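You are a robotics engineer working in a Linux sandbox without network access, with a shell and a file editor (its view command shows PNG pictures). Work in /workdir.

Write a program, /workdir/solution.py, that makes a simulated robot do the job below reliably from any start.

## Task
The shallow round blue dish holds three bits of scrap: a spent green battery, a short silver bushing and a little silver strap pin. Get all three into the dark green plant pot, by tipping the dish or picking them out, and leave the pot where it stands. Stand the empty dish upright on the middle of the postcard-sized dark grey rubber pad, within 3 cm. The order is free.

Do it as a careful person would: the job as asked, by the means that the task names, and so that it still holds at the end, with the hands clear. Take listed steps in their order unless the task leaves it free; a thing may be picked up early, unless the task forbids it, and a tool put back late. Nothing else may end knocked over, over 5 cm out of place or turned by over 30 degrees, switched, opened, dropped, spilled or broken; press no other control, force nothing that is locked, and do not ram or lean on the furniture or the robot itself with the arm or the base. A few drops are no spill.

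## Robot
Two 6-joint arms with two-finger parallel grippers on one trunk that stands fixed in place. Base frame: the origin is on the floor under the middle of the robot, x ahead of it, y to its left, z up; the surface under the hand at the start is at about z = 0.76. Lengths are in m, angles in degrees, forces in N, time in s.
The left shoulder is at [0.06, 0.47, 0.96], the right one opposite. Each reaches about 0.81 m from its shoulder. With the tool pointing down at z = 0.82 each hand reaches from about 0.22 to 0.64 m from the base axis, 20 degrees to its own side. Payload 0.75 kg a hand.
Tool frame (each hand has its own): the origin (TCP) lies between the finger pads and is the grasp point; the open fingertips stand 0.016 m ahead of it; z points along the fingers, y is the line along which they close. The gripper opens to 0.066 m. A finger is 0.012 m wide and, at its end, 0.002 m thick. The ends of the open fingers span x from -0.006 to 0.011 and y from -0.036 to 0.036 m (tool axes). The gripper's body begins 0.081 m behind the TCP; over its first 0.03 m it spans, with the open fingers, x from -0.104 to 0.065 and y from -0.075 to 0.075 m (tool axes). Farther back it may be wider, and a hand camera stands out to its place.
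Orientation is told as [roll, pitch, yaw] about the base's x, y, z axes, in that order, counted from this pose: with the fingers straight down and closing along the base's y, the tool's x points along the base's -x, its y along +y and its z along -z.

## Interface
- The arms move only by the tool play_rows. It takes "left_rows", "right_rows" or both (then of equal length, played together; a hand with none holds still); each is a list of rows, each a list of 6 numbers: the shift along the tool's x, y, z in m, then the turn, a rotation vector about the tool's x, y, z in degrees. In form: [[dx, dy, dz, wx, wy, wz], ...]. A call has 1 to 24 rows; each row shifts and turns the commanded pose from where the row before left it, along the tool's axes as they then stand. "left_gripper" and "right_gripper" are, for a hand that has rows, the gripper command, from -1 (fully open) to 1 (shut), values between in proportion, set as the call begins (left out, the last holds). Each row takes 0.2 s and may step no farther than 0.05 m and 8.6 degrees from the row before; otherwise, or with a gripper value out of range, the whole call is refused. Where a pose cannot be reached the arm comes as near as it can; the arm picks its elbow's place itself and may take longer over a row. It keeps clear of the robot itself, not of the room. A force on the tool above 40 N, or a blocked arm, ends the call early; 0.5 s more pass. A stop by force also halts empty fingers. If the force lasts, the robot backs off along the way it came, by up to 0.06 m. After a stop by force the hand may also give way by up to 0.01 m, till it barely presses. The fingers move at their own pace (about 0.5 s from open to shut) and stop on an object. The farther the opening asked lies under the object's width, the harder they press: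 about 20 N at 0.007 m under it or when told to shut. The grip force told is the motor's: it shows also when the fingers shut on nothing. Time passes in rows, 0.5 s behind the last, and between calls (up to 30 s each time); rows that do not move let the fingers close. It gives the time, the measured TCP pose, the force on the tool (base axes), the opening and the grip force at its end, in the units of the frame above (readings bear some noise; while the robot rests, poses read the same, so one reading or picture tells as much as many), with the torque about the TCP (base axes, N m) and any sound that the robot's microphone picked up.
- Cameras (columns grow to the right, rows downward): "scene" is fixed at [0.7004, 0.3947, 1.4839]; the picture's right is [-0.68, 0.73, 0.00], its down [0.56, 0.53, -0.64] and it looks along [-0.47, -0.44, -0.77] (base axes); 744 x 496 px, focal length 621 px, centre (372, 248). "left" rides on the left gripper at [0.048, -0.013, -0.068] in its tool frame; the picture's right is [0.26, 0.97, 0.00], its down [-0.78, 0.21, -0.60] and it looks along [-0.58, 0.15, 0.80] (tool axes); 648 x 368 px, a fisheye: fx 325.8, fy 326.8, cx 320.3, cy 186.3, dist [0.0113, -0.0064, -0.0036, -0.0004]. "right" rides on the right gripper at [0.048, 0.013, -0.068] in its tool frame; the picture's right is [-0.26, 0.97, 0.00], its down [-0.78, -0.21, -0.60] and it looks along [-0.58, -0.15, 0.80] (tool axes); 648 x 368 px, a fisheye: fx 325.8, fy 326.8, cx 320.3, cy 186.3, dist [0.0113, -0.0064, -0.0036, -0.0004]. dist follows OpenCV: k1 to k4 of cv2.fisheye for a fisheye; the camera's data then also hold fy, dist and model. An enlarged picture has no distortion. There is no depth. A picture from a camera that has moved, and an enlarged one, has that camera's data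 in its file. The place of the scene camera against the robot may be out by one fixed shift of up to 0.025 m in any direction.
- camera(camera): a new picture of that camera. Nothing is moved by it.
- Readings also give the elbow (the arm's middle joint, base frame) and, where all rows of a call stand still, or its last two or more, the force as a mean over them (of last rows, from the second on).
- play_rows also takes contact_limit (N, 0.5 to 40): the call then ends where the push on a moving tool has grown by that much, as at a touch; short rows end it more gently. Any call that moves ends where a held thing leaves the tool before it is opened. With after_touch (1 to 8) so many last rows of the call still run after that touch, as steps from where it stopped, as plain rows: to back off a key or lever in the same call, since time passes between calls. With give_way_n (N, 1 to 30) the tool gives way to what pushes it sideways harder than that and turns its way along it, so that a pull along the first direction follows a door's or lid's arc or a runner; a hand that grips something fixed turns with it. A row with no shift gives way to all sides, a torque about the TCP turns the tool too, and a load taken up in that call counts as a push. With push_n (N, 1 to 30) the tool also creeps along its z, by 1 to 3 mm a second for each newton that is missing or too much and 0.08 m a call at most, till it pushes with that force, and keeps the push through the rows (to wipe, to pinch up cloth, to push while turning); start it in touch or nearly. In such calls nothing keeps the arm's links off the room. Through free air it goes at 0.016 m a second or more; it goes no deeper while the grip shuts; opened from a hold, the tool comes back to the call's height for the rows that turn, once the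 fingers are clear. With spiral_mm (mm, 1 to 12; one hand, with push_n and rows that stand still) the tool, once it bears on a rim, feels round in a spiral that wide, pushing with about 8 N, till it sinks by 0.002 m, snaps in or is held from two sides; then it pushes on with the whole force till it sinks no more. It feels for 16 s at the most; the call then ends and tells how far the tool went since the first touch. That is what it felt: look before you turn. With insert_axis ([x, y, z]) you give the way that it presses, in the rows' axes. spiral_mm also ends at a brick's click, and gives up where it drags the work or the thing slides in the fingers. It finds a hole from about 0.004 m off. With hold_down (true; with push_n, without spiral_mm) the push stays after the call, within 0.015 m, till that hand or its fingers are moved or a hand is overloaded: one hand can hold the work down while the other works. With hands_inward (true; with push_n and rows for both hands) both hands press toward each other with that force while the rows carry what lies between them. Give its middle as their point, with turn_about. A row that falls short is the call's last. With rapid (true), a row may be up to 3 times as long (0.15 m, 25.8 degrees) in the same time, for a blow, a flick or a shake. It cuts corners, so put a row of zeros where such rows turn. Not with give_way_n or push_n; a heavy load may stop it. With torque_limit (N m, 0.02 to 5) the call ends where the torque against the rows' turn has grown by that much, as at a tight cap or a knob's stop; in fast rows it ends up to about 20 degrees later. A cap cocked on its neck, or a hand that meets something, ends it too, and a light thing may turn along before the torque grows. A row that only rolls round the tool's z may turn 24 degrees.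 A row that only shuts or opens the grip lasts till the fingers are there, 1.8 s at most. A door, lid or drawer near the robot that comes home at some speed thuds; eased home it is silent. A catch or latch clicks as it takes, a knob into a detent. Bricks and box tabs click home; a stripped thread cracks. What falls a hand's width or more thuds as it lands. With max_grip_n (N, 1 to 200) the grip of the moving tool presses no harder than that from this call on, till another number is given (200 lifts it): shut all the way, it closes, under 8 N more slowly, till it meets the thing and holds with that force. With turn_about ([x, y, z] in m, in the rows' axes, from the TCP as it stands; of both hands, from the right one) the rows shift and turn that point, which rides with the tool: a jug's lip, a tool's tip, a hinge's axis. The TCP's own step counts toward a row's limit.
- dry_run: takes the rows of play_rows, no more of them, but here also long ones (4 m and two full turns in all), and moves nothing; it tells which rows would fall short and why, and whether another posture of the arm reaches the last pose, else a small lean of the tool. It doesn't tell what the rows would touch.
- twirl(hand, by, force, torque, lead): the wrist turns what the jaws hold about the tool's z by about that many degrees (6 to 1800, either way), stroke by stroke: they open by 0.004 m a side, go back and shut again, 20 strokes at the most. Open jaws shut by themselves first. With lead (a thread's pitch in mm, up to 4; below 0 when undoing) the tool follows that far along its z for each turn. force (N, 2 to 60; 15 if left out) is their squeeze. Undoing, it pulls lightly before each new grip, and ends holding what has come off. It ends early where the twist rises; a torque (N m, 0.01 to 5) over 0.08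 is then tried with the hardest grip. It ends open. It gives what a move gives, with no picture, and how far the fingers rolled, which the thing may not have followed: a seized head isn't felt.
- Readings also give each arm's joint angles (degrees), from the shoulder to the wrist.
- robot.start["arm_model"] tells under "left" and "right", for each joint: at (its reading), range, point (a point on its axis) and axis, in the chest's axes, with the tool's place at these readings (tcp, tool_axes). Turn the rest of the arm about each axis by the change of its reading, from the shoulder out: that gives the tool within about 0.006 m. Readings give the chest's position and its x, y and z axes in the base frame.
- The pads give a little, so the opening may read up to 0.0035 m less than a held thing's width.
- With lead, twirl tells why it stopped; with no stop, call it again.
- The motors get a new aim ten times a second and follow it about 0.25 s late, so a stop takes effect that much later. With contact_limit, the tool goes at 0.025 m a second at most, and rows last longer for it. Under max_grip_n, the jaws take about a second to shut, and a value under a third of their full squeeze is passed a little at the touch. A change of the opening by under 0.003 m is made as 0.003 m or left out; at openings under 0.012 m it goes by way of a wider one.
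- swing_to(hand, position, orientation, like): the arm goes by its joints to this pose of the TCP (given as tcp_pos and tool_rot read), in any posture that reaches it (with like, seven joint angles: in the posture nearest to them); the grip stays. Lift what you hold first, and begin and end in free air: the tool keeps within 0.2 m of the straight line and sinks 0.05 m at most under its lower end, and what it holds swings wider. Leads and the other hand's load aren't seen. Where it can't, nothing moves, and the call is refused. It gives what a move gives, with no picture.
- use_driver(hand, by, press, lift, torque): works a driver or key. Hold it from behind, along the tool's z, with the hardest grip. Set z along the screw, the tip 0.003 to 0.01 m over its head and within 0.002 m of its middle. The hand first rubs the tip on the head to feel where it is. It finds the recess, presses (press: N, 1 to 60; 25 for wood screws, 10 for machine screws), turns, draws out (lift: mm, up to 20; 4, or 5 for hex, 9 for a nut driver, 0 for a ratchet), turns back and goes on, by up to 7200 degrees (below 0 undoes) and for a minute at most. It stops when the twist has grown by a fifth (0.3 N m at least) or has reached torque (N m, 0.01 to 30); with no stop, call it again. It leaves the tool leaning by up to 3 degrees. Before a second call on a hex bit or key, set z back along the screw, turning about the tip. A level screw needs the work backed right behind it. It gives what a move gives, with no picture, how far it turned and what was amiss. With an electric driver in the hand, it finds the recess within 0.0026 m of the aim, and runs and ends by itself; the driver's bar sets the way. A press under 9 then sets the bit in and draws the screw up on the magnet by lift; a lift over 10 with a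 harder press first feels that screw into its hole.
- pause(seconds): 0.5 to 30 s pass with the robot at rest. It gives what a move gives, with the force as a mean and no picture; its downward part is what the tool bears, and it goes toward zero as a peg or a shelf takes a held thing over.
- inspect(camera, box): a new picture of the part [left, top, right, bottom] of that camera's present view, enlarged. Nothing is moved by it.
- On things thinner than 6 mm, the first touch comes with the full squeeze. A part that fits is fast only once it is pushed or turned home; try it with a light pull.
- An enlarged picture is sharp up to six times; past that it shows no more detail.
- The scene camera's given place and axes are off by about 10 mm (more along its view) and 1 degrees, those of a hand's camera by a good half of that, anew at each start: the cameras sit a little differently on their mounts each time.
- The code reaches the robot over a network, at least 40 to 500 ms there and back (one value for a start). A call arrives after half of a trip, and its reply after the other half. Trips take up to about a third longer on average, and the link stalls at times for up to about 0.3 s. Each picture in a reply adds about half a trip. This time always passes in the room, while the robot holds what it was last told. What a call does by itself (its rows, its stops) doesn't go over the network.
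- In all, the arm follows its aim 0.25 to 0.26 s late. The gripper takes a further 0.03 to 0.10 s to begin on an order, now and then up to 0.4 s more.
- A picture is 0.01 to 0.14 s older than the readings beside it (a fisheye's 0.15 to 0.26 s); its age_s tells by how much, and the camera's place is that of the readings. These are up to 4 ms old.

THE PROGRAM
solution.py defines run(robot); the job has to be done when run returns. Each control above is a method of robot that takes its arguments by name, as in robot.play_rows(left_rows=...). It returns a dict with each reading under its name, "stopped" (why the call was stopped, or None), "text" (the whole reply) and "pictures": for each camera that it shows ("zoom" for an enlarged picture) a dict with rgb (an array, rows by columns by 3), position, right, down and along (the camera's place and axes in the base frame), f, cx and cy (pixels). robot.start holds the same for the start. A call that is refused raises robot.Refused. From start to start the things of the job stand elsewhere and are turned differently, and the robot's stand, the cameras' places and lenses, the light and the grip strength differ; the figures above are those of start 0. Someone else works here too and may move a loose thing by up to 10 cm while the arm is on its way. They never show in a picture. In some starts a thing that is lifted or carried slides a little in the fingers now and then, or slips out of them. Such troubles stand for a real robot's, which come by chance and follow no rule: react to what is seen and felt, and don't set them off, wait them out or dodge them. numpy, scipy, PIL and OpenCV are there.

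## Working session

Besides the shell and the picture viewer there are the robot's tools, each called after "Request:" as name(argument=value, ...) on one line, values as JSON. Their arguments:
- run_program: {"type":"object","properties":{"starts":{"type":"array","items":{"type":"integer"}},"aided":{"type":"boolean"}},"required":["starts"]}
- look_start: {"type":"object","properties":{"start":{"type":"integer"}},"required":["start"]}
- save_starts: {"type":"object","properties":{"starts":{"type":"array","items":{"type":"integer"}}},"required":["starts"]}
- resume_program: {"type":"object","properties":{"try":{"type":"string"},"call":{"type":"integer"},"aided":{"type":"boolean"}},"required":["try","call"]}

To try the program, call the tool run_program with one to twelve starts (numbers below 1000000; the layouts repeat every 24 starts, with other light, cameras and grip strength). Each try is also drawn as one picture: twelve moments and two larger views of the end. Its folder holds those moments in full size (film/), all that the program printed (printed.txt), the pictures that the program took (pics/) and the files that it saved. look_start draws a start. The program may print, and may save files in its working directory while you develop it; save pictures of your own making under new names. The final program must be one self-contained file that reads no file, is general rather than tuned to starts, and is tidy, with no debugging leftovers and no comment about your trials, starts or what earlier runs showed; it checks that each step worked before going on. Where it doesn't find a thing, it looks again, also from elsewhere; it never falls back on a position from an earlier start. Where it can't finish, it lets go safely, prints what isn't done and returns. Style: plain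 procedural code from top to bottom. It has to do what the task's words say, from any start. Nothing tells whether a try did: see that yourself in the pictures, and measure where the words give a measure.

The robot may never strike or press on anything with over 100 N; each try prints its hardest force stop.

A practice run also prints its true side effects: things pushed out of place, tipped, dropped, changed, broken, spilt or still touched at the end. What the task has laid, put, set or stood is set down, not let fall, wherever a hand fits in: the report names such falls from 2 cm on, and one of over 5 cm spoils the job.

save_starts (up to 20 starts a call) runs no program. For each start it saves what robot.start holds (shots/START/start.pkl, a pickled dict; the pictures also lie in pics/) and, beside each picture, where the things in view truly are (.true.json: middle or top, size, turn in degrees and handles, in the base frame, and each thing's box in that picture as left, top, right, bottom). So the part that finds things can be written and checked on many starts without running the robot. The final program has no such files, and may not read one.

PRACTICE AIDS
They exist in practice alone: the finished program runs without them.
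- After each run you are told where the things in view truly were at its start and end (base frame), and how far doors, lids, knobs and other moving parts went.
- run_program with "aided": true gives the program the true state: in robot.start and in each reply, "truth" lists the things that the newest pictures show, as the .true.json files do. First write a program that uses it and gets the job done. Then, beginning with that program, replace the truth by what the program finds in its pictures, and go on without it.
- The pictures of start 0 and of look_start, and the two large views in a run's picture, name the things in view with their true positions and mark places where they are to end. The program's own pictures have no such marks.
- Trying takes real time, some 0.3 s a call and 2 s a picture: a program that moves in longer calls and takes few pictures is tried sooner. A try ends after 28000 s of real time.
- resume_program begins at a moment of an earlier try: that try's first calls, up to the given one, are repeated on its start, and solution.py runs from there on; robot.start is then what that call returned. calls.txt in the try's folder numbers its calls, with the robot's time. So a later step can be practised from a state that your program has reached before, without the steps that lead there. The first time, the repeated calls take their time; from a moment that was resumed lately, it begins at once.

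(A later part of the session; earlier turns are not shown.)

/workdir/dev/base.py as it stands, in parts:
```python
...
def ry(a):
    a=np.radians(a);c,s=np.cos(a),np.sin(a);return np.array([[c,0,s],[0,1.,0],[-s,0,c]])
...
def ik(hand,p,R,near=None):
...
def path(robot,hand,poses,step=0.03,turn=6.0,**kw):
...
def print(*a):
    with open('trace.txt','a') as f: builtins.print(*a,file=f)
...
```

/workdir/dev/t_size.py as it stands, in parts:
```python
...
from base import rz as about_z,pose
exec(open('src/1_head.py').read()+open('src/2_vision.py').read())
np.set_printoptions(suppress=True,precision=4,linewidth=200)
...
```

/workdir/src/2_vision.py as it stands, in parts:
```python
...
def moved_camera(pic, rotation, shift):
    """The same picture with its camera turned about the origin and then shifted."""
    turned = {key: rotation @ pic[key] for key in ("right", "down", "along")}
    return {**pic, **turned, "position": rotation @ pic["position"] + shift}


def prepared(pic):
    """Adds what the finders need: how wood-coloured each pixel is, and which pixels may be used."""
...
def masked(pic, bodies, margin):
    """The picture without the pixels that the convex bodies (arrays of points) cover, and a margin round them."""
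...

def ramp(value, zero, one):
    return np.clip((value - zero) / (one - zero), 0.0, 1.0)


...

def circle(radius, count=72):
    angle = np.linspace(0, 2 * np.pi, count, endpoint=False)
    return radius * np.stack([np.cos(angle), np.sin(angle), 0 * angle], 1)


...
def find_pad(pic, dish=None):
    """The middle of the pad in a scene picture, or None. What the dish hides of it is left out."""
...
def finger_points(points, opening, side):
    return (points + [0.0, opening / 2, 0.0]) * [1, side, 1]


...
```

```bash
cd /workdir; cat > src/1_head.py <<'E'
"""Empty the blue dish into the plant pot, bit by bit, and stand the dish on the rubber pad.

The scene camera tells roughly where dish, pot and pad stand. Every grasp and every release is then
aimed with the hand's own camera, relative to the fingertips that it sees, because the arm's readings
are too loose for things of a centimetre. Lengths are in m and angles in degrees. A pose is the point
between the fingertips together with the tool's axes. The place of dish or pot is the middle of its rim.
"""
from itertools import product

import cv2
import numpy as np
from scipy.ndimage import gaussian_filter1d, map_coordinates
from scipy.spatial.transform import Rotation

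HANDS = ("left", "right")
UP = np.array([0.0, 0.0, 1.0])
TABLE_Z = 0.76
ZONE = (0.16, 0.72, -0.42, 0.48)         # x and y range of the bench that the hands can work on
BITS = 3

# Round things: (radius, depth under the rim) of rings on their outline, the rim first.
DISH = {"rings": [(0.045, 0.0)], "height": 0.0235}
POT = {"rings": [(0.0417, 0.0), (0.0412, 0.012), (0.0323, 0.085)], "height": 0.085}
DISH_DEPTH = 0.0168                      # from the rim down to the floor inside
DISH_FLOOR_RADIUS = 0.033
DISH_WALL_LEAN = 30.0
PAD_SIZE = (0.16, 0.092, 0.002)
BATTERY_LENGTH, BIT_RADIUS = 0.05, 0.007

# The hand, in tool axes. A finger's y counts outward from its gripping face.
TIP = np.array([0.0027, 0.0, 0.0155])
FINGER_OUTLINE = np.array([[0.0163, 0.0179, -0.025], [0.0074, 0.0025, 0.0155], [0.0074, 0.0, 0.0155],
                           [-0.0020, 0.0, 0.0155], [-0.0158, 0.0036, -0.025]])
KNUCKLE = np.array(list(product((-0.024, 0.021), (0.004, 0.036), (-0.034, -0.06))))
BODY = np.array([*product(np.linspace(-0.104, 0.065, 11), np.linspace(-0.075, 0.075, 9), [-0.081]),
                 *product((0.035, 0.065), (-0.03, 0.0, 0.03), [-0.06])])
FULL_OPENING = 0.066

# The arms. Their joints turn about z, y, y, z, y, z.
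SHOULDER = {"left": np.array([0.06, 0.47, 0.96]), "right": np.array([0.06, -0.47, 0.96])}
UPPER_ARM, FOREARM, WRIST_TO_TIP = 0.306, 0.3, TIP + [0.0, 0.0, 0.2]
BASE_FRONT, BASE_TOP = 0.15, 0.833       # the robot's own base plate
# By how much friction leaves each joint behind its command when it turns down and when it turns up.
# The shoulder's share is per metre of reach. These are first guesses; each move refines them.
SLACK = np.array([[-0.15, -4.3, 0.15, -0.4, -0.4, -0.4], [0.15, 0.2, 0.7, 0.4, 0.4, 0.4]])


# ---------------------------------------------------------------- geometry

def about_z(angle):
    c, s = np.cos(np.radians(angle)), np.sin(np.radians(angle))
    return np.array([[c, -s, 0.0], [s, c, 0.0], [0.0, 0.0, 1.0]])


def about_y(angle):
    return np.roll(about_z(angle), -1, (0, 1))


def about_x(angle):
    return np.roll(about_z(angle), 1, (0, 1))


def tool_axes(heading, pitch=0.0, roll=0.0):
    """Fingers down with the camera's side toward the heading, then pitched that way and rolled."""
    return about_z(heading) @ about_x(180) @ about_y(pitch) @ about_x(roll)


def bearing(vector):
    return np.degrees(np.arctan2(vector[1], vector[0]))


def apart(a, b):
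    """Level distance."""
    return np.linalg.norm((np.asarray(a) - b)[..., :2], axis=-1)


def ramp(value, zero, one):
    return np.clip((value - zero) / (one - zero), 0.0, 1.0)


def circle(radius, count=72):
    angle = np.linspace(0, 2 * np.pi, count, endpoint=False)
    return radius * np.stack([np.cos(angle), np.sin(angle), 0 * angle], 1)


def zone_around(place, reach):
    return place[0] - reach, place[0] + reach, place[1] - reach, place[1] + reach
E
python - <<'E'
s=open('src/2_vision.py').read()
for name in ('def ramp','def circle'):
    a=s.index(name); b=s.index('\n\n\n',a)+3; s=s[:a]+s[b:]
open('src/2_vision.py','w').write(s.rstrip()+'\n')
E
cat > src/4_motion.py <<'E'


# ---------------------------------------------------------------- the arms

def joints_for(hand, pose):
    """The joint angles for a pose, and how far the wrist is then from the shoulder."""
    tip, axes = pose
    wrist = tip - axes @ WRIST_TO_TIP - SHOULDER[hand]
    stretch = np.linalg.norm(wrist)
    bend = np.arccos(np.clip((stretch ** 2 - UPPER_ARM ** 2 - FOREARM ** 2) / (2 * UPPER_ARM * FOREARM), -1, 1))
    lift = np.arccos(wrist[2] / stretch) - np.arctan2(FOREARM * np.sin(bend), UPPER_ARM + FOREARM * np.cos(bend))
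    turn = np.arctan2(wrist[1], wrist[0])
    m = (about_z(np.degrees(turn)) @ about_y(np.degrees(lift + bend))).T @ axes
    flex = np.arccos(np.clip(m[2, 2], -1, 1))
    return np.degrees([turn, lift, bend, np.arctan2(m[1, 2], m[0, 2]), flex, np.arctan2(m[2, 1], -m[2, 0])]), stretch


def pose_for(hand, joints):
    upper = about_z(joints[0]) @ about_y(joints[1])
    fore = upper @ about_y(joints[2])
    axes = fore @ about_z(joints[3]) @ about_y(joints[4]) @ about_z(joints[5])
    return SHOULDER[hand] + UPPER_ARM * upper[:, 2] + FOREARM * fore[:, 2] + axes @ WRIST_TO_TIP, axes


def awkwardness(hand, pose, opening, pot):
    """0 for an easy pose. From about 1 on it comes near a limit of the arm, the pot, the base or the bench."""
    joints, stretch = joints_for(hand, pose)
    fingers = np.vstack([FINGER_OUTLINE, (FINGER_OUTLINE + FINGER_OUTLINE[2]) / 2, KNUCKLE])
    points = np.vstack([BODY, finger_points(fingers, opening, 1), finger_points(fingers, opening, -1)])
    points = (points - TIP) @ pose[1].T + pose[0]
    from_pot = np.hypot(np.maximum(apart(points, pot) - POT["rings"][0][0], 0), np.maximum(points[:, 2] - pot[2], 0))
    from_base = np.maximum(points[:, 0] - BASE_FRONT, points[:, 2] - BASE_TOP)
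    room = min(from_pot.min(), from_base.min(), points[:len(BODY), 2].min() - TABLE_Z - DISH["height"])
    excess = [(stretch - 0.552) / 0.018, (0.2 - stretch) / 0.02, (27 - joints[4]) / 10, (joints[4] - 112) / 8,
              (abs(joints[3]) - 135) / 20, (abs(joints[5]) - 150) / 10, (0.025 - room) / 0.01]
    return np.sum(np.maximum(excess, 0) ** 2)


def take_readings(arm, reply):
    hand = arm["hand"]
    axes = Rotation.from_euler("xyz", reply[hand + "_tool_rot"], degrees=True).as_matrix() @ about_y(180)
    arm["pose"] = np.array(reply[hand + "_tcp_pos"]) + axes @ TIP, axes
    arm["opening"] = reply[hand + "_grip_width"]


def new_arm(robot, hand):
    arm = {"robot": robot, "hand": hand, "slack": SLACK.copy(), "rising": np.zeros(6, int), "calibrated": False}
    take_readings(arm, robot.start)
    tip, axes = arm["command"] = arm["pose"]
    mounted = moved_camera(robot.start["pictures"][hand], axes.T, TIP - axes.T @ tip)
    arm["mount"] = {key: mounted[key] for key in ("position", "right", "down", "along")}
    return arm


def steps_between(start, end, parts):
    """The poses at these parts of the straight way from start to end."""
    turn = Rotation.from_matrix(start[1].T @ end[1]).as_rotvec()
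    return [(start[0] + part * (end[0] - start[0]), start[1] @ Rotation.from_rotvec(part * turn).as_matrix())
            for part in parts]


def row_between(start, end):
    shift = start[1].T @ (end[0] - end[1] @ TIP - start[0] + start[1] @ TIP)
    return np.append(shift, Rotation.from_matrix(start[1].T @ end[1]).as_rotvec(degrees=True))


def rows_needed(row, step, turn):
    return int(max(np.linalg.norm(row[:3]) / step, np.linalg.norm(row[3:]) / turn)) + 1


def eased(count):
    parts = np.linspace(0, 1, int(1.5 * count) + 2)[1:]
    return parts * parts * (3 - 2 * parts)


def wrapped(angles):
    return (angles + 180) % 360 - 180


def follow(arm, poses, touching=False):
    """Takes the hand through the poses, with each joint's command ahead by its slack. False if it was stopped."""
    hand, commands = arm["hand"], [arm["command"]]
    last = joints_for(hand, arm["pose"])[0]
    for pose in poses:
        joints = joints_for(hand, pose)[0]
        change = wrapped(joints - last)
        moves = np.abs(change) > 0.12
        arm["rising"][moves], last[moves] = change[moves] > 0, joints[moves]
        scale = np.array([1, apart(pose[0], SHOULDER[hand]) + 0.02, 1, 1, 1, 1])
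        aim = joints + scale * arm["slack"][arm["rising"], range(6)]
        command = pose_for(hand, aim)
        count = rows_needed(row_between(commands[-1], command), 0.04, 8.0)
        commands += steps_between(commands[-1], command, np.arange(1, count + 1) / count)
    commands.append(commands[-1])
    rows = [row_between(a, b).tolist() for a, b in zip(commands, commands[1:])]
    for first in range(0, len(rows), 24):
        reply = arm["robot"].play_rows(**{hand + "_rows": rows[first:first + 24]})
        take_readings(arm, reply)
        if reply["stopped"]:
            arm["command"] = arm["pose"]
            return False
    arm["command"] = commands[-1]
    if not touching:
        lag = wrapped(aim - joints_for(hand, arm["pose"])[0]) / scale
        expected = SLACK[arm["rising"], range(6)]
        arm["slack"][arm["rising"], range(6)] = np.clip(lag, expected - 2, expected + 2)
    return True


def move(arm, tip, axes=None, step=0.02, touching=False):
    """Moves the fingertips along a straight line, by about step in each row."""
    goal = tip, arm["pose"][1] if axes is None else axes
    count = rows_needed(row_between(arm["pose"], goal), step, 6.0)
    return follow(arm, steps_between(arm["pose"], goal, eased(count)), touching)


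def travel(arm, pose, height):
    """Rises to the height, crosses over to above the pose, turning each joint the direct way, and comes down."""
    hand, (tip, axes) = arm["hand"], arm["pose"]
    if tip[2] < height - 0.012 and not move(arm, np.append(tip[:2], height)):
        return False
    above = np.append(pose[0][:2], max(height, pose[0][2])), pose[1]
    start, end = joints_for(hand, arm["pose"])[0], joints_for(hand, above)[0]
    count = int(max(np.abs(end - start).max() / 7, np.linalg.norm(above[0] - arm["pose"][0]) / 0.03)) + 1
    poses = []
    for part in eased(count):
        axes = pose_for(hand, start + part * (end - start))[1]
        poses.append((within_reach(hand, arm["pose"][0] + part * (above[0] - arm["pose"][0]), axes), axes))
    if above[0][2] > pose[0][2]:
        poses += steps_between(above, pose, eased(rows_needed(row_between(above, pose), 0.02, 6.0)))
    return follow(arm, poses)


def within_reach(hand, tip, axes):
    """The fingertips' place, drawn in level toward the shoulder where the arm would else be stretched out."""
    wrist = tip - axes @ WRIST_TO_TIP - SHOULDER[hand]
    level, most = np.hypot(*wrist[:2]), np.sqrt(max(0.578 ** 2 - wrist[2] ** 2, 0.0))
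    return tip - np.append(wrist[:2], 0.0) * max(1 - most / level, 0.0)


def set_opening(arm, opening):
    hand = arm["hand"]
    grip = float(np.clip(1 - 2 * opening / FULL_OPENING, -1, 1))
    take_readings(arm, arm["robot"].play_rows(**{hand + "_rows": [[0.0] * 6] * 3, hand + "_gripper": grip}))


def holding(arm):
    return 0.0015 < arm["opening"] < 0.021


def look(arm):
    """A picture from the hand's camera, in the frame of the arm's readings, with the fingers left out."""
    hand, (tip, axes) = arm["hand"], arm["pose"]
    pic = prepared({**arm["robot"].camera(camera=hand)["pictures"][hand], **arm["mount"]})
    if not arm["calibrated"] and arm["opening"] > 0.06:
        correction = fit_mount(pic, arm["opening"])
        if correction is not None:
            pic = moved_camera(pic, *correction)
            arm["mount"], arm["calibrated"] = {key: pic[key] for key in arm["mount"]}, True
    finger = np.vstack([FINGER_OUTLINE, KNUCKLE])
    pic = masked(pic, [finger_points(finger, arm["opening"], side) for side in (-1, 1)], 4)
    return {**moved_camera(pic, axes, tip - axes @ TIP), "tip": tip}
E
cat > src/5_job.py <<'E'


# ---------------------------------------------------------------- finding things

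TRAVEL_Z = 0.93


def scene_picture(robot):
    return prepared(robot.camera(camera="scene")["pictures"]["scene"])


def park(arm, bench):
    """Takes the hand up and aside, to where it hides least from the scene camera."""
    hand, camera = arm["hand"], arm["robot"].start["pictures"]["scene"]["position"]
    sight = np.linspace(camera, [0.4, 0.0, TABLE_Z], 30)
    spots = []
    for heading in np.sign(SHOULDER[hand][1]) * np.array([0.0, 40.0, 80.0]):
        tip = SHOULDER[hand] + about_z(heading) @ [0.25, 0.0, 0.07]
        room = min(np.linalg.norm(sight - tip - up * UP, axis=1).min() for up in (0.0, 0.12, 0.25))
        spots.append((min(room, 0.3), -abs(heading), heading, tip))
    _, _, heading, tip = max(spots, key=lambda spot: spot[:2])
    for _ in range(3):
        if np.linalg.norm(arm["pose"][0] - tip) < 0.05 or travel(arm, (tip, tool_axes(heading + 180)), TRAVEL_Z):
            return


def survey(arms, bench):
    """Finds dish, pot and pad with the scene camera, the hands out of the way."""
    for arm in arms:
        park(arm, bench)
    for _ in range(3):
        pic = bench["picture"] = scene_picture(arms[0]["robot"])
        seen = {name: find_round(pic, name)[0] for name in ("dish", "pot")}
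        seen["pad"] = find_pad(pic, seen["dish"])
        bench["seen"].update({name: place for name, place in seen.items() if place is not None})
        bench.update({name: place + bench["offset"] for name, place in seen.items() if place is not None})
        if all(place is not None for place in seen.values()):
            return
    raise RuntimeError("dish, pot or pad could not be found")


def view_axes(arm, tip, opening, pot):
    """Tool axes with the camera on top, so that it sees what lies under the fingertips, and their cost."""
    hand, options = arm["hand"], []
    now = joints_for(hand, arm["pose"])[0]
    for aside, pitch in product(range(-60, 61, 10), range(25, 76, 5)):
        axes = tool_axes(bearing(tip - SHOULDER[hand]) + aside, pitch)
        way = np.abs(joints_for(hand, (tip, axes))[0] - now).max()
        options.append((awkwardness(hand, (tip, axes), opening, pot) + (pitch / 60) ** 2 + way / 600, axes))
    cost, axes = min(options, key=lambda option: option[0])
    return axes, cost


def view_from_above(arm, bench, name, tip):
    """Looks down on the dish or the pot and notes its place. Gives the levelled picture, or None."""
    axes, _ = view_axes(arm, tip, arm["opening"], bench["pot"])
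    if not travel(arm, (tip, axes), TRAVEL_Z):
        return None
    pic = look(arm)
    place, lean = find_round(pic, name, zone_around(bench[name], 0.16))
    if place is None:
        return None
    bench[name] = place
    return moved_camera(pic, lean.T, pic["tip"] - lean.T @ pic["tip"])


def view_dish(arm, bench):
    """A picture from right above the dish, between the open fingers of a hand whose camera is calibrated."""
    set_opening(arm, FULL_OPENING)
    height, shift = TABLE_Z + 0.135, np.zeros(3)
    for attempt in range(6):
        tip = np.append(bench["dish"][:2], height) + shift
        pic = view_from_above(arm, bench, "dish", tip)
        if pic is None:
            return None
        if arm["calibrated"] and apart(bench["dish"], tip) < 0.018:
            if "dish" in bench["seen"] and apart(bench["dish"], bench["seen"]["dish"]) < 0.07:
                bench["offset"] = bench["dish"] - bench["seen"]["dish"]
            return pic
        shift = 0.06 * circle(1, 6)[attempt] * (not arm["calibrated"])
    return None


def home_in(arm, bench, name, offsets, axes, tolerance):
    """Brings the fingertips to each offset from the dish or the pot in turn, looking at it from each.

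    At the last one it corrects until they are within the tolerance. False if the thing is gone from its place.
    """
    for index, offset in enumerate(offsets + offsets[-1:] * 3):
        if not move(arm, bench[name] + offset, axes, 0.012):
            return False
        place, lean = find_round(look(arm), name, zone_around(bench[name], 0.06))
        if place is None or apart(place, bench[name]) > 0.03:
            return False
        bench[name] = place
        if index >= len(offsets) - 1 and apart(place + offset, arm["pose"][0]) < tolerance:
            return True
    return apart(place + offset, arm["pose"][0]) < 2 * tolerance


# ---------------------------------------------------------------- the bits

PICK_OPENING = 0.025


def bit_points(bit):
    return bit["place"] + np.linspace(-1, 1, 7)[:, None] * bit["half"]


def plan_pick(hand, bit, others, bench, dish):
    """Tool axes for a bit: across its length, the fingers clear of the other bits and of the dish's wall."""
    length = np.linalg.norm(bit["half"])
    fingertips = np.array(list(product((-0.007, 0.0, 0.007), (-1, 1), [0.0]))) * [1, PICK_OPENING / 2 + 0.003, 1]
    options = []
    for heading in bearing(bit["half"]) + np.arange(0, 360, 10):
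        askew = length * abs(np.sin(np.radians(heading - bearing(bit["half"]))))
        fingers = bit["place"] + fingertips @ about_z(heading).T
        gaps = [apart(fingers[:, None], bit_points(other)).min() - BIT_RADIUS for other in others]
        if dish is not None:
            gaps.append(DISH_FLOOR_RADIUS + 0.002 - apart(fingers, dish).max())
        cost = np.sum((np.maximum(0.006 - np.array(gaps), 0) / 0.004) ** 2) + (askew / 0.004) ** 2
        facing = np.cos(np.radians(heading - bearing(bit["place"] - SHOULDER[hand])))
        for pitch, roll in product(range(-24, 25, 6), (-10, -5, 0, 5, 10)) if cost < 20 else ():
            axes = tool_axes(heading, pitch, roll)
            reach = awkwardness(hand, (bit["place"], axes), PICK_OPENING, bench["pot"])
            options.append((cost + reach + ((pitch - 4) / 18) ** 2 + (roll / 8) ** 2 + 0.3 * (1 - facing), axes))
    return min(options, key=lambda option: option[0], default=(np.inf, None))


def pick_from_dish(arm, bench, bits):
    """Takes the handiest of the bits out of the dish. True if the fingers have shut on one."""
    plans = [(*plan_pick(arm["hand"], bit, [other for other in bits if other is not bit], bench, bench["dish"]), bit)
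             for bit in bits]
    cost, axes, bit = min(plans, key=lambda plan: plan[0] - 100 * np.linalg.norm(plan[2]["half"]))
    if axes is None:
        return False
    offset = np.append((bit["place"] - bench["dish"])[:2], 0.001 - DISH_DEPTH)
    set_opening(arm, PICK_OPENING)
    if not (travel(arm, (bench["dish"] + offset + 0.06 * UP, axes), TRAVEL_Z - 0.03)
            and home_in(arm, bench, "dish", [offset + 0.04 * UP, offset + 0.025 * UP], axes, 0.002)
            and move(arm, bench["dish"] + offset, axes, 0.008, touching=True)):
        return False
    set_opening(arm, 0.0)
    return holding(arm)


def drop_in_pot(arm, bench):
    """Carries the held bit to the pot's mouth and lets it go there. False if it got lost or the pot is gone."""
    if view_from_above(arm, bench, "pot", bench["pot"] + 0.065 * UP) is None or not holding(arm):
        return False
    options = []
    for height in (0.005, 0.015, 0.025, 0.035):
        axes, cost = view_axes(arm, bench["pot"] + (height + 0.018) * UP, arm["opening"], bench["pot"])
        options.append((cost + 20 * height, height, axes))
    _, height, axes = min(options, key=lambda option: option[0])
    if not home_in(arm, bench, "pot", [0.05 * UP, height * UP], axes, 0.005) or not holding(arm):
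        return False
    set_opening(arm, arm["opening"] + 0.014)
    return True


def empty_dish(arms, bench):
    arm, in_pot = arms[0], 0
    for _ in range(10):
        pic = view_dish(arm, bench)
        if pic is None:
            survey(arms, bench)
            continue
        bits = find_bits(pic, bench["dish"])
        if not bits:
            return
        if pick_from_dish(arm, bench, bits):
            for _ in range(3):
                if drop_in_pot(arm, bench):
                    in_pot += 1
                    break
                if not holding(arm):
                    break
                survey(arms, bench)
        else:
            set_opening(arm, PICK_OPENING)
            move(arm, arm["pose"][0] + 0.06 * UP)


# ---------------------------------------------------------------- the dish

RIM_OPENING = 0.026
CARRY_HEIGHT = 0.03


def rim_grip(side, flip):
    """A pinch on the dish's wall on the side with this bearing: the fingertips' offset from the dish, and axes."""
    axes = tool_axes(side + 90 * flip, 0.0, -flip * DISH_WALL_LEAN)
    return about_z(side) @ [0.0435, 0.0, 0.0] + 0.012 * axes[:, 2], axes


def plan_carry(hand, dish, goal, pot):
    """The cheapest way to take the dish round the pot: (cost, poses from the pinch to the set-down)."""
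    parts = np.linspace(0, 1, 9)[:, None]
    across = np.cross(UP, goal - dish) / max(apart(goal, dish), 0.05)
    ways = []
    for bulge in np.arange(-0.18, 0.19, 0.03):
        way = dish + parts * (goal - dish) + np.sin(np.pi * parts) * bulge * across
        gap = apart(way, pot) - 0.087
        wanted = np.minimum(0.045, np.minimum(gap[0] + apart(way, dish) / 3, gap[-1] + apart(way, goal) / 3))
        cost = np.sum((np.maximum(wanted - gap, 0) / 0.015) ** 2) + np.sum((np.maximum(0.24 - way[1:-1, 0], 0) / 0.02) ** 2)
        ways.append((cost + (bulge / 0.12) ** 2, way))
    options = []
    for (cost, way), first, last, flip in product(sorted(ways, key=lambda way: way[0])[:2], range(-90, 91, 30),
                                                  range(-90, 91, 30), (-1, 1)):
        poses = []
        for place, part in zip(way, parts[:, 0]):
            offset, axes = rim_grip(bearing(place - SHOULDER[hand]) + 180 + first + part * (last - first), flip)
            poses.append((place + offset, axes))
        cost += max(awkwardness(hand, pose, RIM_OPENING, pot) for pose in poses)
        options.append((cost + (first / 120) ** 2 + ((last - first) / 120) ** 2, poses))
    return min(options, key=lambda option: option[0])


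def carry_dish(arm, bench, goal):
    """Pinches the dish's rim, carries it low to the goal and sets it down. False if that broke off."""
    if view_dish(arm, bench) is None:
        return False
    goal = np.append(bench[goal][:2] * 0 + bench["seen"][goal][:2] + bench["offset"][:2], bench["dish"][2])
    _, poses = plan_carry(arm["hand"], bench["dish"], goal, bench["pot"])
    offset, axes = poses[0][0] - bench["dish"], poses[0][1]
    set_opening(arm, RIM_OPENING)
    if not (travel(arm, (poses[0][0] - 0.07 * axes[:, 2], axes), TRAVEL_Z - 0.03)
            and home_in(arm, bench, "dish", [offset - 0.045 * axes[:, 2], offset - 0.025 * axes[:, 2]], axes, 0.002)
            and move(arm, bench["dish"] + offset, axes, 0.008)):
        return False
    set_opening(arm, 0.0)
    height = arm["pose"][0][2]
    poses = [(np.append(tip[:2], height + CARRY_HEIGHT), axes) for tip, axes in poses]
    done = holding(arm) and move(arm, arm["pose"][0] + CARRY_HEIGHT * UP, step=0.008)
    if done:
        count = sum(rows_needed(row_between(a, b), 0.02, 5.0) for a, b in zip(poses, poses[1:]))
        way = [steps_between(poses[int(at)], poses[int(at) + 1], [at % 1])[0] for at in eased(count) * (len(poses) - 1.001)]
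        done = follow(arm, way) and holding(arm)
    if holding(arm):
        tip, axes = poses[-1] if done else arm["pose"]
        done = move(arm, np.append(tip[:2], height - 0.002), axes, 0.006, touching=True) and done
    set_opening(arm, 0.023)
    move(arm, arm["pose"][0] - 0.06 * arm["pose"][1][:, 2], step=0.01)
    return done


def place_dish(arms, bench):
    for _ in range(4):
        survey(arms, bench)
        if apart(bench["dish"], bench["pad"]) < 0.018:
            return
        carry_dish(arms[0], bench, "pad")
    raise RuntimeError("the dish does not stand on the middle of the pad")


def run(robot):
    arms = [new_arm(robot, hand) for hand in HANDS]
    bench = {"offset": np.zeros(3), "seen": {}}
    try:
        survey(arms, bench)
        empty_dish(arms, bench)
        place_dish(arms, bench)
    except (RuntimeError, robot.Refused) as trouble:
        print("Not finished:", trouble)
E
cat > dev/hook.py <<'E'


# ================= development hooks
import pickle as _pk, builtins as _b
np.set_printoptions(suppress=True, precision=4, linewidth=220)
_LOG, _T = [], {"truth": None, "time": 0}
def _tr(*a):
    with open("trace.txt", "a") as f: _b.print("%6.1f" % _T["time"], *a, file=f)
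def _true(n):
    for t in _T["truth"] or []:
        if t["name"] == n: return t
class _R:
    def __init__(s, r): s.r, s.start, s.Refused = r, r.start, r.Refused
    def __getattr__(s, n):
        def call(**k):
            r = getattr(s.r, n)(**k)
            if "time" in r: _T["time"] = r["time"]; _T["last"] = r
            if r.get("truth") and r.get("pictures"): _T["truth"] = r["truth"]
            if r.get("stopped"): _tr("STOP", r["stopped"])
            if n == "camera": _T["raw"] = r
            return r
        return call
def _keep(tag, pic, **k):
    _LOG.append(dict(tag=tag, time=_T["time"], truth=_T["truth"], pic={a: b for a, b in pic.items() if a not in ("smooth", "warmth", "usable")}, usable=pic["usable"] > 0.5, **k))
_follow = follow
def follow(arm, poses, touching=False):
    ok = _follow(arm, poses, touching)
    q, st = joints_for(arm["hand"], arm["pose"])
    _tr("  go", arm["hand"][0], poses[-1][0].round(3), "err", ((arm["pose"][0] - poses[-1][0]) * 1000).round(1), "deg", Rotation.from_matrix(arm["pose"][1] @ poses[-1][1].T).as_rotvec(degrees=True).round(1), "q", q.round(0), "st %.3f" % st, "F", _T["last"][arm["hand"] + "_force"], "w", arm["opening"], "" if ok else "STOPPED")
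    return ok
_set_opening = set_opening
def set_opening(arm, o):
    _set_opening(arm, o); _tr("  grip", round(o, 4), "->", arm["opening"])
_fo = fit_outline
def fit_outline(*a):
    r = _fo(*a); _T["fit"] = (round(float(r[1]), 2), round(float(r[2]), 2)); return r
_find_round = find_round
def find_round(pic, name, zone=ZONE):
    _T["fit"] = None
    p, lean = _find_round(pic, name, zone)
    t = _true("pick dish" if name == "dish" else "plant pot")
    _keep(("hand " if "tip" in pic else "scene ") + name, pic, place=p, lean=lean, zone=zone) if "tip" in pic or name == "dish" else None
    _tr("see#%d" % (len(_LOG) - 1), "hand" if "tip" in pic else "scene", name, p, "lean", Rotation.from_matrix(lean).as_rotvec(degrees=True).round(1)[:2], _T["fit"], "vs true", None if t is None or p is None else ((p - [*t["centre"][:2], t["foot_top_z"][1]]) * 1000).round(0))
    return p, lean
_fit_mount = fit_mount
def fit_mount(pic, o):
    m = _fit_mount(pic, o); _tr("mount", None if m is None else (m[1] * 1000).round(1), _T["fit"]); return m
def _true_bits(dish):
    d = _true("pick dish"); out = []
    for n in ("aa battery", "tuner bushing", "strap pin"):
        t = _true(n)
        if t and d and apart(t["centre"], np.array(d["centre"])) < 0.045 and t["centre"][2] < 0.8:
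            half = about_z(t["yaw"]) @ [0.018, 0, 0] if n == "aa battery" else np.zeros(3)
            out.append({"place": np.append((dish + np.array(t["centre"]) - d["centre"])[:2], dish[2] - DISH_DEPTH), "half": half, "name": n})
    return out
_find_bits = globals().get("find_bits")
def find_bits(pic, dish):
    tb = _true_bits(dish)
    bits = tb if _find_bits is None or TRUE_BITS else _find_bits(pic, dish)
    _keep("bits", pic, place=dish)
    _tr("bits#%d" % (len(_LOG) - 1), [(((b["place"] - dish)[:2] * 1000).round(1), (b["half"][:2] * 1000).round(0)) for b in bits], "true", [((b["place"] - dish)[:2] * 1000).round(0) for b in tb])
    return bits
def _wrap(name, show=lambda r: r):
    f = globals()[name]
    def g(*a, **k):
        r = f(*a, **k); _tr(name, "->", show(r)); return r
    globals()[name] = g
for _n in ("pick_from_dish", "drop_in_pot", "carry_dish", "home_in", "find_pad"): _wrap(_n)
_wrap("plan_pick", lambda r: (round(float(r[0]), 2), None if r[1] is None else (r[1][:, 1].round(2), r[1][:, 2].round(2))))
_wrap("plan_carry", lambda r: round(float(r[0]), 2))
_run = run
def run(robot):
    try: _run(_R(robot))
    finally:
        _pk.dump(_LOG, open("log.pkl", "wb")); _tr("end")
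E
cat > build.sh <<'E'
#!/bin/bash
# build.sh [dev [True]]
cd /workdir
cat src/*.py > solution.py
if [ "$1" = dev ]; then echo "TRUE_BITS = ${2:-False}" >> solution.py; cat dev/hook.py $3 >> solution.py; fi
python -c "import ast;ast.parse(open('solution.py').read())" && wc -l solution.py
E
chmod +x build.sh; ./build.sh dev True
python - <<'E'
import sys;sys.path.insert(0,'dev')
import os;os.chdir('/tmp')
exec(open('/workdir/solution.py').read())
import base,time
print(np.allclose(about_y(20),base.ry(20)),about_x(90)@[0,1,0],tool_axes(180).round(2))
P=(np.array([.45,.03,.8]),tool_axes(-20,15,5));q,st=joints_for('left',P);print(q,st,pose_for('left',q)[0],np.allclose(pose_for('left',q)[1],P[1]),base.ik('left',P[0]-P[1]@TIP,P[1]))
for f in(1,-1):print(rim_grip(0,f))
t=time.time();c,p=plan_carry('left',np.array([.45,.03,.784]),np.array([.312,-.17,.784]),np.array([.458,-.089,.845]));print(c,time.time()-t,[x[0].round(3) for x in p])
E
```

```text
825 solution.pyTraceback (most recent call last):
  File "<stdin>", line 4, in <module>
ModuleNotFoundError: No module named 'base'
```

```bash
cd /workdir; python - <<'E'
import sys;sys.path.insert(0,'/workdir/dev')
import os;os.chdir('/tmp')
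exec(open('/workdir/solution.py').read())
import base,time
print(np.allclose(about_y(20),base.ry(20)),about_x(90)@[0,1,0],tool_axes(180).round(2))
P=(np.array([.45,.03,.8]),tool_axes(-20,15,5));q,st=joints_for('left',P);print(q,st,pose_for('left',q)[0],np.allclose(pose_for('left',q)[1],P[1]),base.ik('left',P[0]-P[1]@TIP,P[1]))
for f in(1,-1):print(rim_grip(0,f))
t=time.time();c,p=plan_carry('left',np.array([.45,.03,.784]),np.array([.312,-.17,.784]),np.array([.458,-.089,.845]));print(c,time.time()-t,[x[0].round(3) for x in p])
E
```

```text
True [0. 0. 1.] [[-1.  0.  0.]
 [ 0.  1.  0.]
 [ 0.  0. -1.]]
[-53.0801  60.4612  49.8622  14.2149  60.5153 140.2308] 0.549535944702359 [0.45 0.03 0.8 ] True (array([  53.0801,   49.1612,    0.    ,   61.1622,  -14.2149,   60.5153, -140.2308]), np.float64(0.549535944702359))
(array([ 0.0495, -0.    , -0.0104]), array([[ 0.   ,  0.866,  0.5  ],
       [ 1.   , -0.   , -0.   ],
       [ 0.   ,  0.5  , -0.866]]))
(array([ 0.0495,  0.    , -0.0104]), array([[ 0.   , -0.866,  0.5  ],
       [-1.   , -0.   ,  0.   ],
       [ 0.   , -0.5  , -0.866]]))
62.40062446183328 0.9134278297424316 [array([0.466, 0.077, 0.774]), array([0.426, 0.069, 0.774]), array([0.391, 0.057, 0.774]), array([0.362, 0.039, 0.774]), array([0.344, 0.014, 0.774]), array([ 0.336, -0.019,  0.774]), array([ 0.337, -0.059,  0.774]), array([ 0.345, -0.104,  0.774]), array([ 0.358, -0.152,  0.774])]
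```

```bash
cd /workdir; sed -i 's/0.0, -flip \* DISH_WALL_LEAN/0.0, flip * DISH_WALL_LEAN/' src/5_job.py; ./build.sh dev True; cat > dev/t_plan.py <<'E'
import sys,json;sys.path.insert(0,'/workdir/dev')
import glob
exec(''.join(open(f).read() for f in sorted(glob.glob('/workdir/src/*.py'))))
np.set_printoptions(suppress=True,precision=2,linewidth=200)
for s in range(24):
    T={t['name']:t for t in json.load(open(f'/workdir/shots/{s}/pics/000_scene.true.json'))['things']}
    d,p,a=[np.array([*T[n]['centre'][:2],z]) for n,z in(('pick dish',.7835),('plant pot',.845),('parts pad',.7835))]
    c,P=plan_carry('left',d,a,p);c2,_=plan_carry('right',d,a,p)
    arm={'hand':'left','pose':(np.array([.4,.1,.9]),tool_axes(0,25))}
    ax,cv=view_axes(arm,p+0.023*UP,0.013,p)
    bits=[{'place':np.array([*T[n]['centre'][:2],.767]),'half':np.array([0,.018*(n=='aa battery'),0])} for n in('aa battery','tuner bushing','strap pin')]
    pk=[plan_pick('left',b,bits[i+1:],{'pot':p},d) for i,b in enumerate(bits)]
    print(s,'carry',round(c,2),round(c2,2),'pot',round(cv,2),round(np.degrees(np.arccos(-ax[2,2]))),joints_for('left',(p+0.01*UP,ax))[0].round(0),'pick',np.array([k[0] for k in pk]),[round(np.degrees(np.arccos(-k[1][2,2]))) for k in pk],[round(joints_for('left',(b['place'],k[1]))[0][5]) for b,k in zip(bits,pk)])
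E
python dev/t_plan.py
```

```text
825 solution.py
0 carry 0.13 23.73 pot 1.06 50 [-60.  61.  51.  45.  28. 121.] pick [0.15 2.01 2.37] [6, 6, 6] [-117, 98, 16]
1 carry 0.13 24.95 pot 0.62 35 [-53.  58.  50.  21.  42. 143.] pick [0.15 2.01 2.37] [6, 6, 6] [-117, 98, 16]
2 carry 0.12 1.07 pot 0.62 35 [-59.  57.  51.  21.  41. 143.] pick [0.1  2.05 2.68] [6, 6, 6] [-130, -92, -6]
3 carry 0.13 23.73 pot 0.62 35 [-63.  58.  50.  21.  41. 143.] pick [0.15 2.01 2.37] [6, 6, 6] [-117, 98, 16]
4 carry 0.12 6.31 pot 0.62 35 [-67.  58.  49.  21.  42. 144.] pick [0.59 3.08 2.68] [12, 13, 6] [-130, -92, -9]
5 carry 0.12 5.42 pot 1.08 50 [-65.  63.  48.  43.  29. 123.] pick [0.12 2.05 2.38] [6, 6, 6] [-125, 90, 8]
6 carry 0.13 23.73 pot 0.9 45 [-61.  60.  50.  35.  32. 131.] pick [0.15 2.01 2.37] [6, 6, 6] [-117, 98, 16]
7 carry 0.63 30.47 pot 0.42 25 [-50.  56.  51.  12.  51. 151.] pick [0.15 2.1  2.37] [6, 6, 13] [-117, -80, -150]
8 carry 0.12 4.18 pot 1.23 50 [-61.  63.  49.  28.  22. 145.] pick [0.59 3.08 2.68] [12, 13, 6] [-130, -92, -9]
9 carry 0.15 1.1 pot 1.23 50 [-59.  63.  47.  27.  22. 146.] pick [0.12 2.05 2.38] [6, 6, 6] [-125, 90, 8]
10 carry 1.41 3.94 pot 0.89 45 [-60.  60.  52.  36.  32. 130.] pick [0.59 3.08 2.68] [12, 13, 6] [-130, -92, -9]
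11 carry 0.12 0.4 pot 0.72 35 [-65.  60.  47.  20.  43. 144.] pick [0.1  2.04 2.4 ] [6, 6, 6] [-130, -92, -5]
12 carry 0.13 23.73 pot 1.06 50 [-56.  62.  50.  45.  28. 122.] pick [0.15 2.01 2.37] [6, 6, 6] [-117, 98, 16]
13 carry 0.13 1.29 pot 1.24 55 [-68.  64.  50.  57.  26. 110.] pick [0.12 2.05 2.38] [6, 6, 6] [-125, 90, 8]
14 carry 0.09 1.73 pot 0.75 40 [-60.  59.  50.  27.  37. 138.] pick [0.12 2.05 2.38] [6, 6, 6] [-125, 90, 8]
15 carry 0.15 6.07 pot 0.39 25 [-62.  56.  50.  17.  55. 137.] pick [0.12 2.06 2.38] [6, 6, 6] [-125, -87, 8]
16 carry 0.11 5.3 pot 0.62 35 [-60.  57.  52.  21.  41. 143.] pick [0.12 2.05 2.38] [6, 6, 6] [-125, 90, 8]
17 carry 1.75 3.14 pot 0.75 40 [-60.  59.  51.  27.  36. 138.] pick [0.59 3.5  2.68] [12, 19, 6] [-130, -87, -9]
18 carry 0.12 23.73 pot 0.62 35 [-58.  58.  49.  21.  42. 144.] pick [0.15 2.01 2.37] [6, 6, 6] [-117, 98, 16]
19 carry 0.06 3.88 pot 2.03 65 [-64.  70.  44.  82.  24.  87.] pick [0.59 3.08 2.68] [12, 13, 6] [-130, -92, -9]
20 carry 0.11 23.73 pot 0.74 40 [-56.  58.  52.  28.  36. 137.] pick [0.15 2.01 2.37] [6, 6, 6] [-117, 98, 16]
21 carry 0.19 6.38 pot 0.62 35 [-63.  56.  53.  22.  40. 143.] pick [0.59 3.32 2.68] [12, 13, 6] [-130, -92, -9]
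22 carry 0.09 23.73 pot 1.43 50 [-56.  65.  44.  25.  24. 148.] pick [0.15 2.01 2.37] [6, 6, 6] [-117, 98, 16]
23 carry 0.06 4.61 pot 1.56 60 [-66.  67.  46.  69.  25.  99.] pick [0.59 3.08 2.68] [12, 13, 6] [-130, -92, -9]
```

Request:
run_program(starts=[0,17], aided=true)

```text
start 0: the program ran to its end; ended at 368 s after 140 calls; force stops 0; side effects: battery was dropped, not set down; picture: runs/008_start0/film.png
truly, at the start (base frame, m): aa battery middle [0.512, 0.18, 0.774], turned -90.0 degrees; plant pot middle [0.47, -0.097, 0.803], turned 5.0 degrees; tuner bushing middle [0.484, 0.164, 0.775], turned -90.0 degrees; strap pin middle [0.484, 0.196, 0.772], turned -90.0 degrees; pick dish middle [0.5, 0.18, 0.772], turned -90.0 degrees; parts pad middle [0.288, 0.084, 0.761], turned 107.0 degrees; sanding block middle [0.62, -0.03, 0.773], turned -20.0 degrees; cross screwdriver middle [0.6, -0.26, 0.775], turned -82.0 degrees; flat screwdriver middle [0.655, -0.26, 0.775], turned -86.0 degrees
truly, at the end (base frame, m): aa battery middle [0.314, 0.469, 0.767], turned 176.0 degrees; plant pot middle [0.467, -0.099, 0.803], turned 6.0 degrees; pick dish middle [0.277, 0.082, 0.774], turned -141.0 degrees; parts pad middle [0.288, 0.084, 0.761], turned 108.0 degrees

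start 17: the program ran to its end; ended at 301 s after 132 calls; force stops 0; side effects: none; picture: runs/008_start17/film.png
truly, at the start (base frame, m): aa battery middle [0.462, 0.03, 0.774], turned -90.0 degrees; plant pot middle [0.45, -0.08, 0.803], turned -1.0 degrees; tuner bushing middle [0.434, 0.014, 0.775], turned -90.0 degrees; strap pin middle [0.434, 0.046, 0.772], turned -90.0 degrees; pick dish middle [0.45, 0.03, 0.772], turned -90.0 degrees; parts pad middle [0.292, -0.139, 0.761], turned 133.0 degrees; buffing cloth middle [0.603, 0.228, 0.763], its own corners [[0.496, 0.324, 0.763], [0.504, 0.128, 0.763], [0.703, 0.135, 0.763], [0.695, 0.332, 0.763]], 100% lying open; sanding block middle [0.57, -0.18, 0.773], turned -20.0 degrees
truly, at the end (base frame, m): aa battery middle [0.452, -0.08, 0.789], turned 15.0 degrees; plant pot middle [0.45, -0.08, 0.803], turned -1.0 degrees; pick dish middle [0.294, -0.141, 0.774], turned -49.0 degrees; parts pad middle [0.292, -0.139, 0.761], turned 133.0 degrees; cross screwdriver middle [0.55, -0.41, 0.775], turned -82.0 degrees; flat screwdriver middle [0.605, -0.41, 0.775], turned -86.0 degrees
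truly, parts that move: amp tone knob turns from 0 (shut) to 300 (open) degrees: 150 at the start, 150 to 150 on the way, 150 at the end; amp volume knob turns from 0 (shut) to 300 (open) degrees: 0 at the start, 0 to 0 on the way, 0 at the end
```

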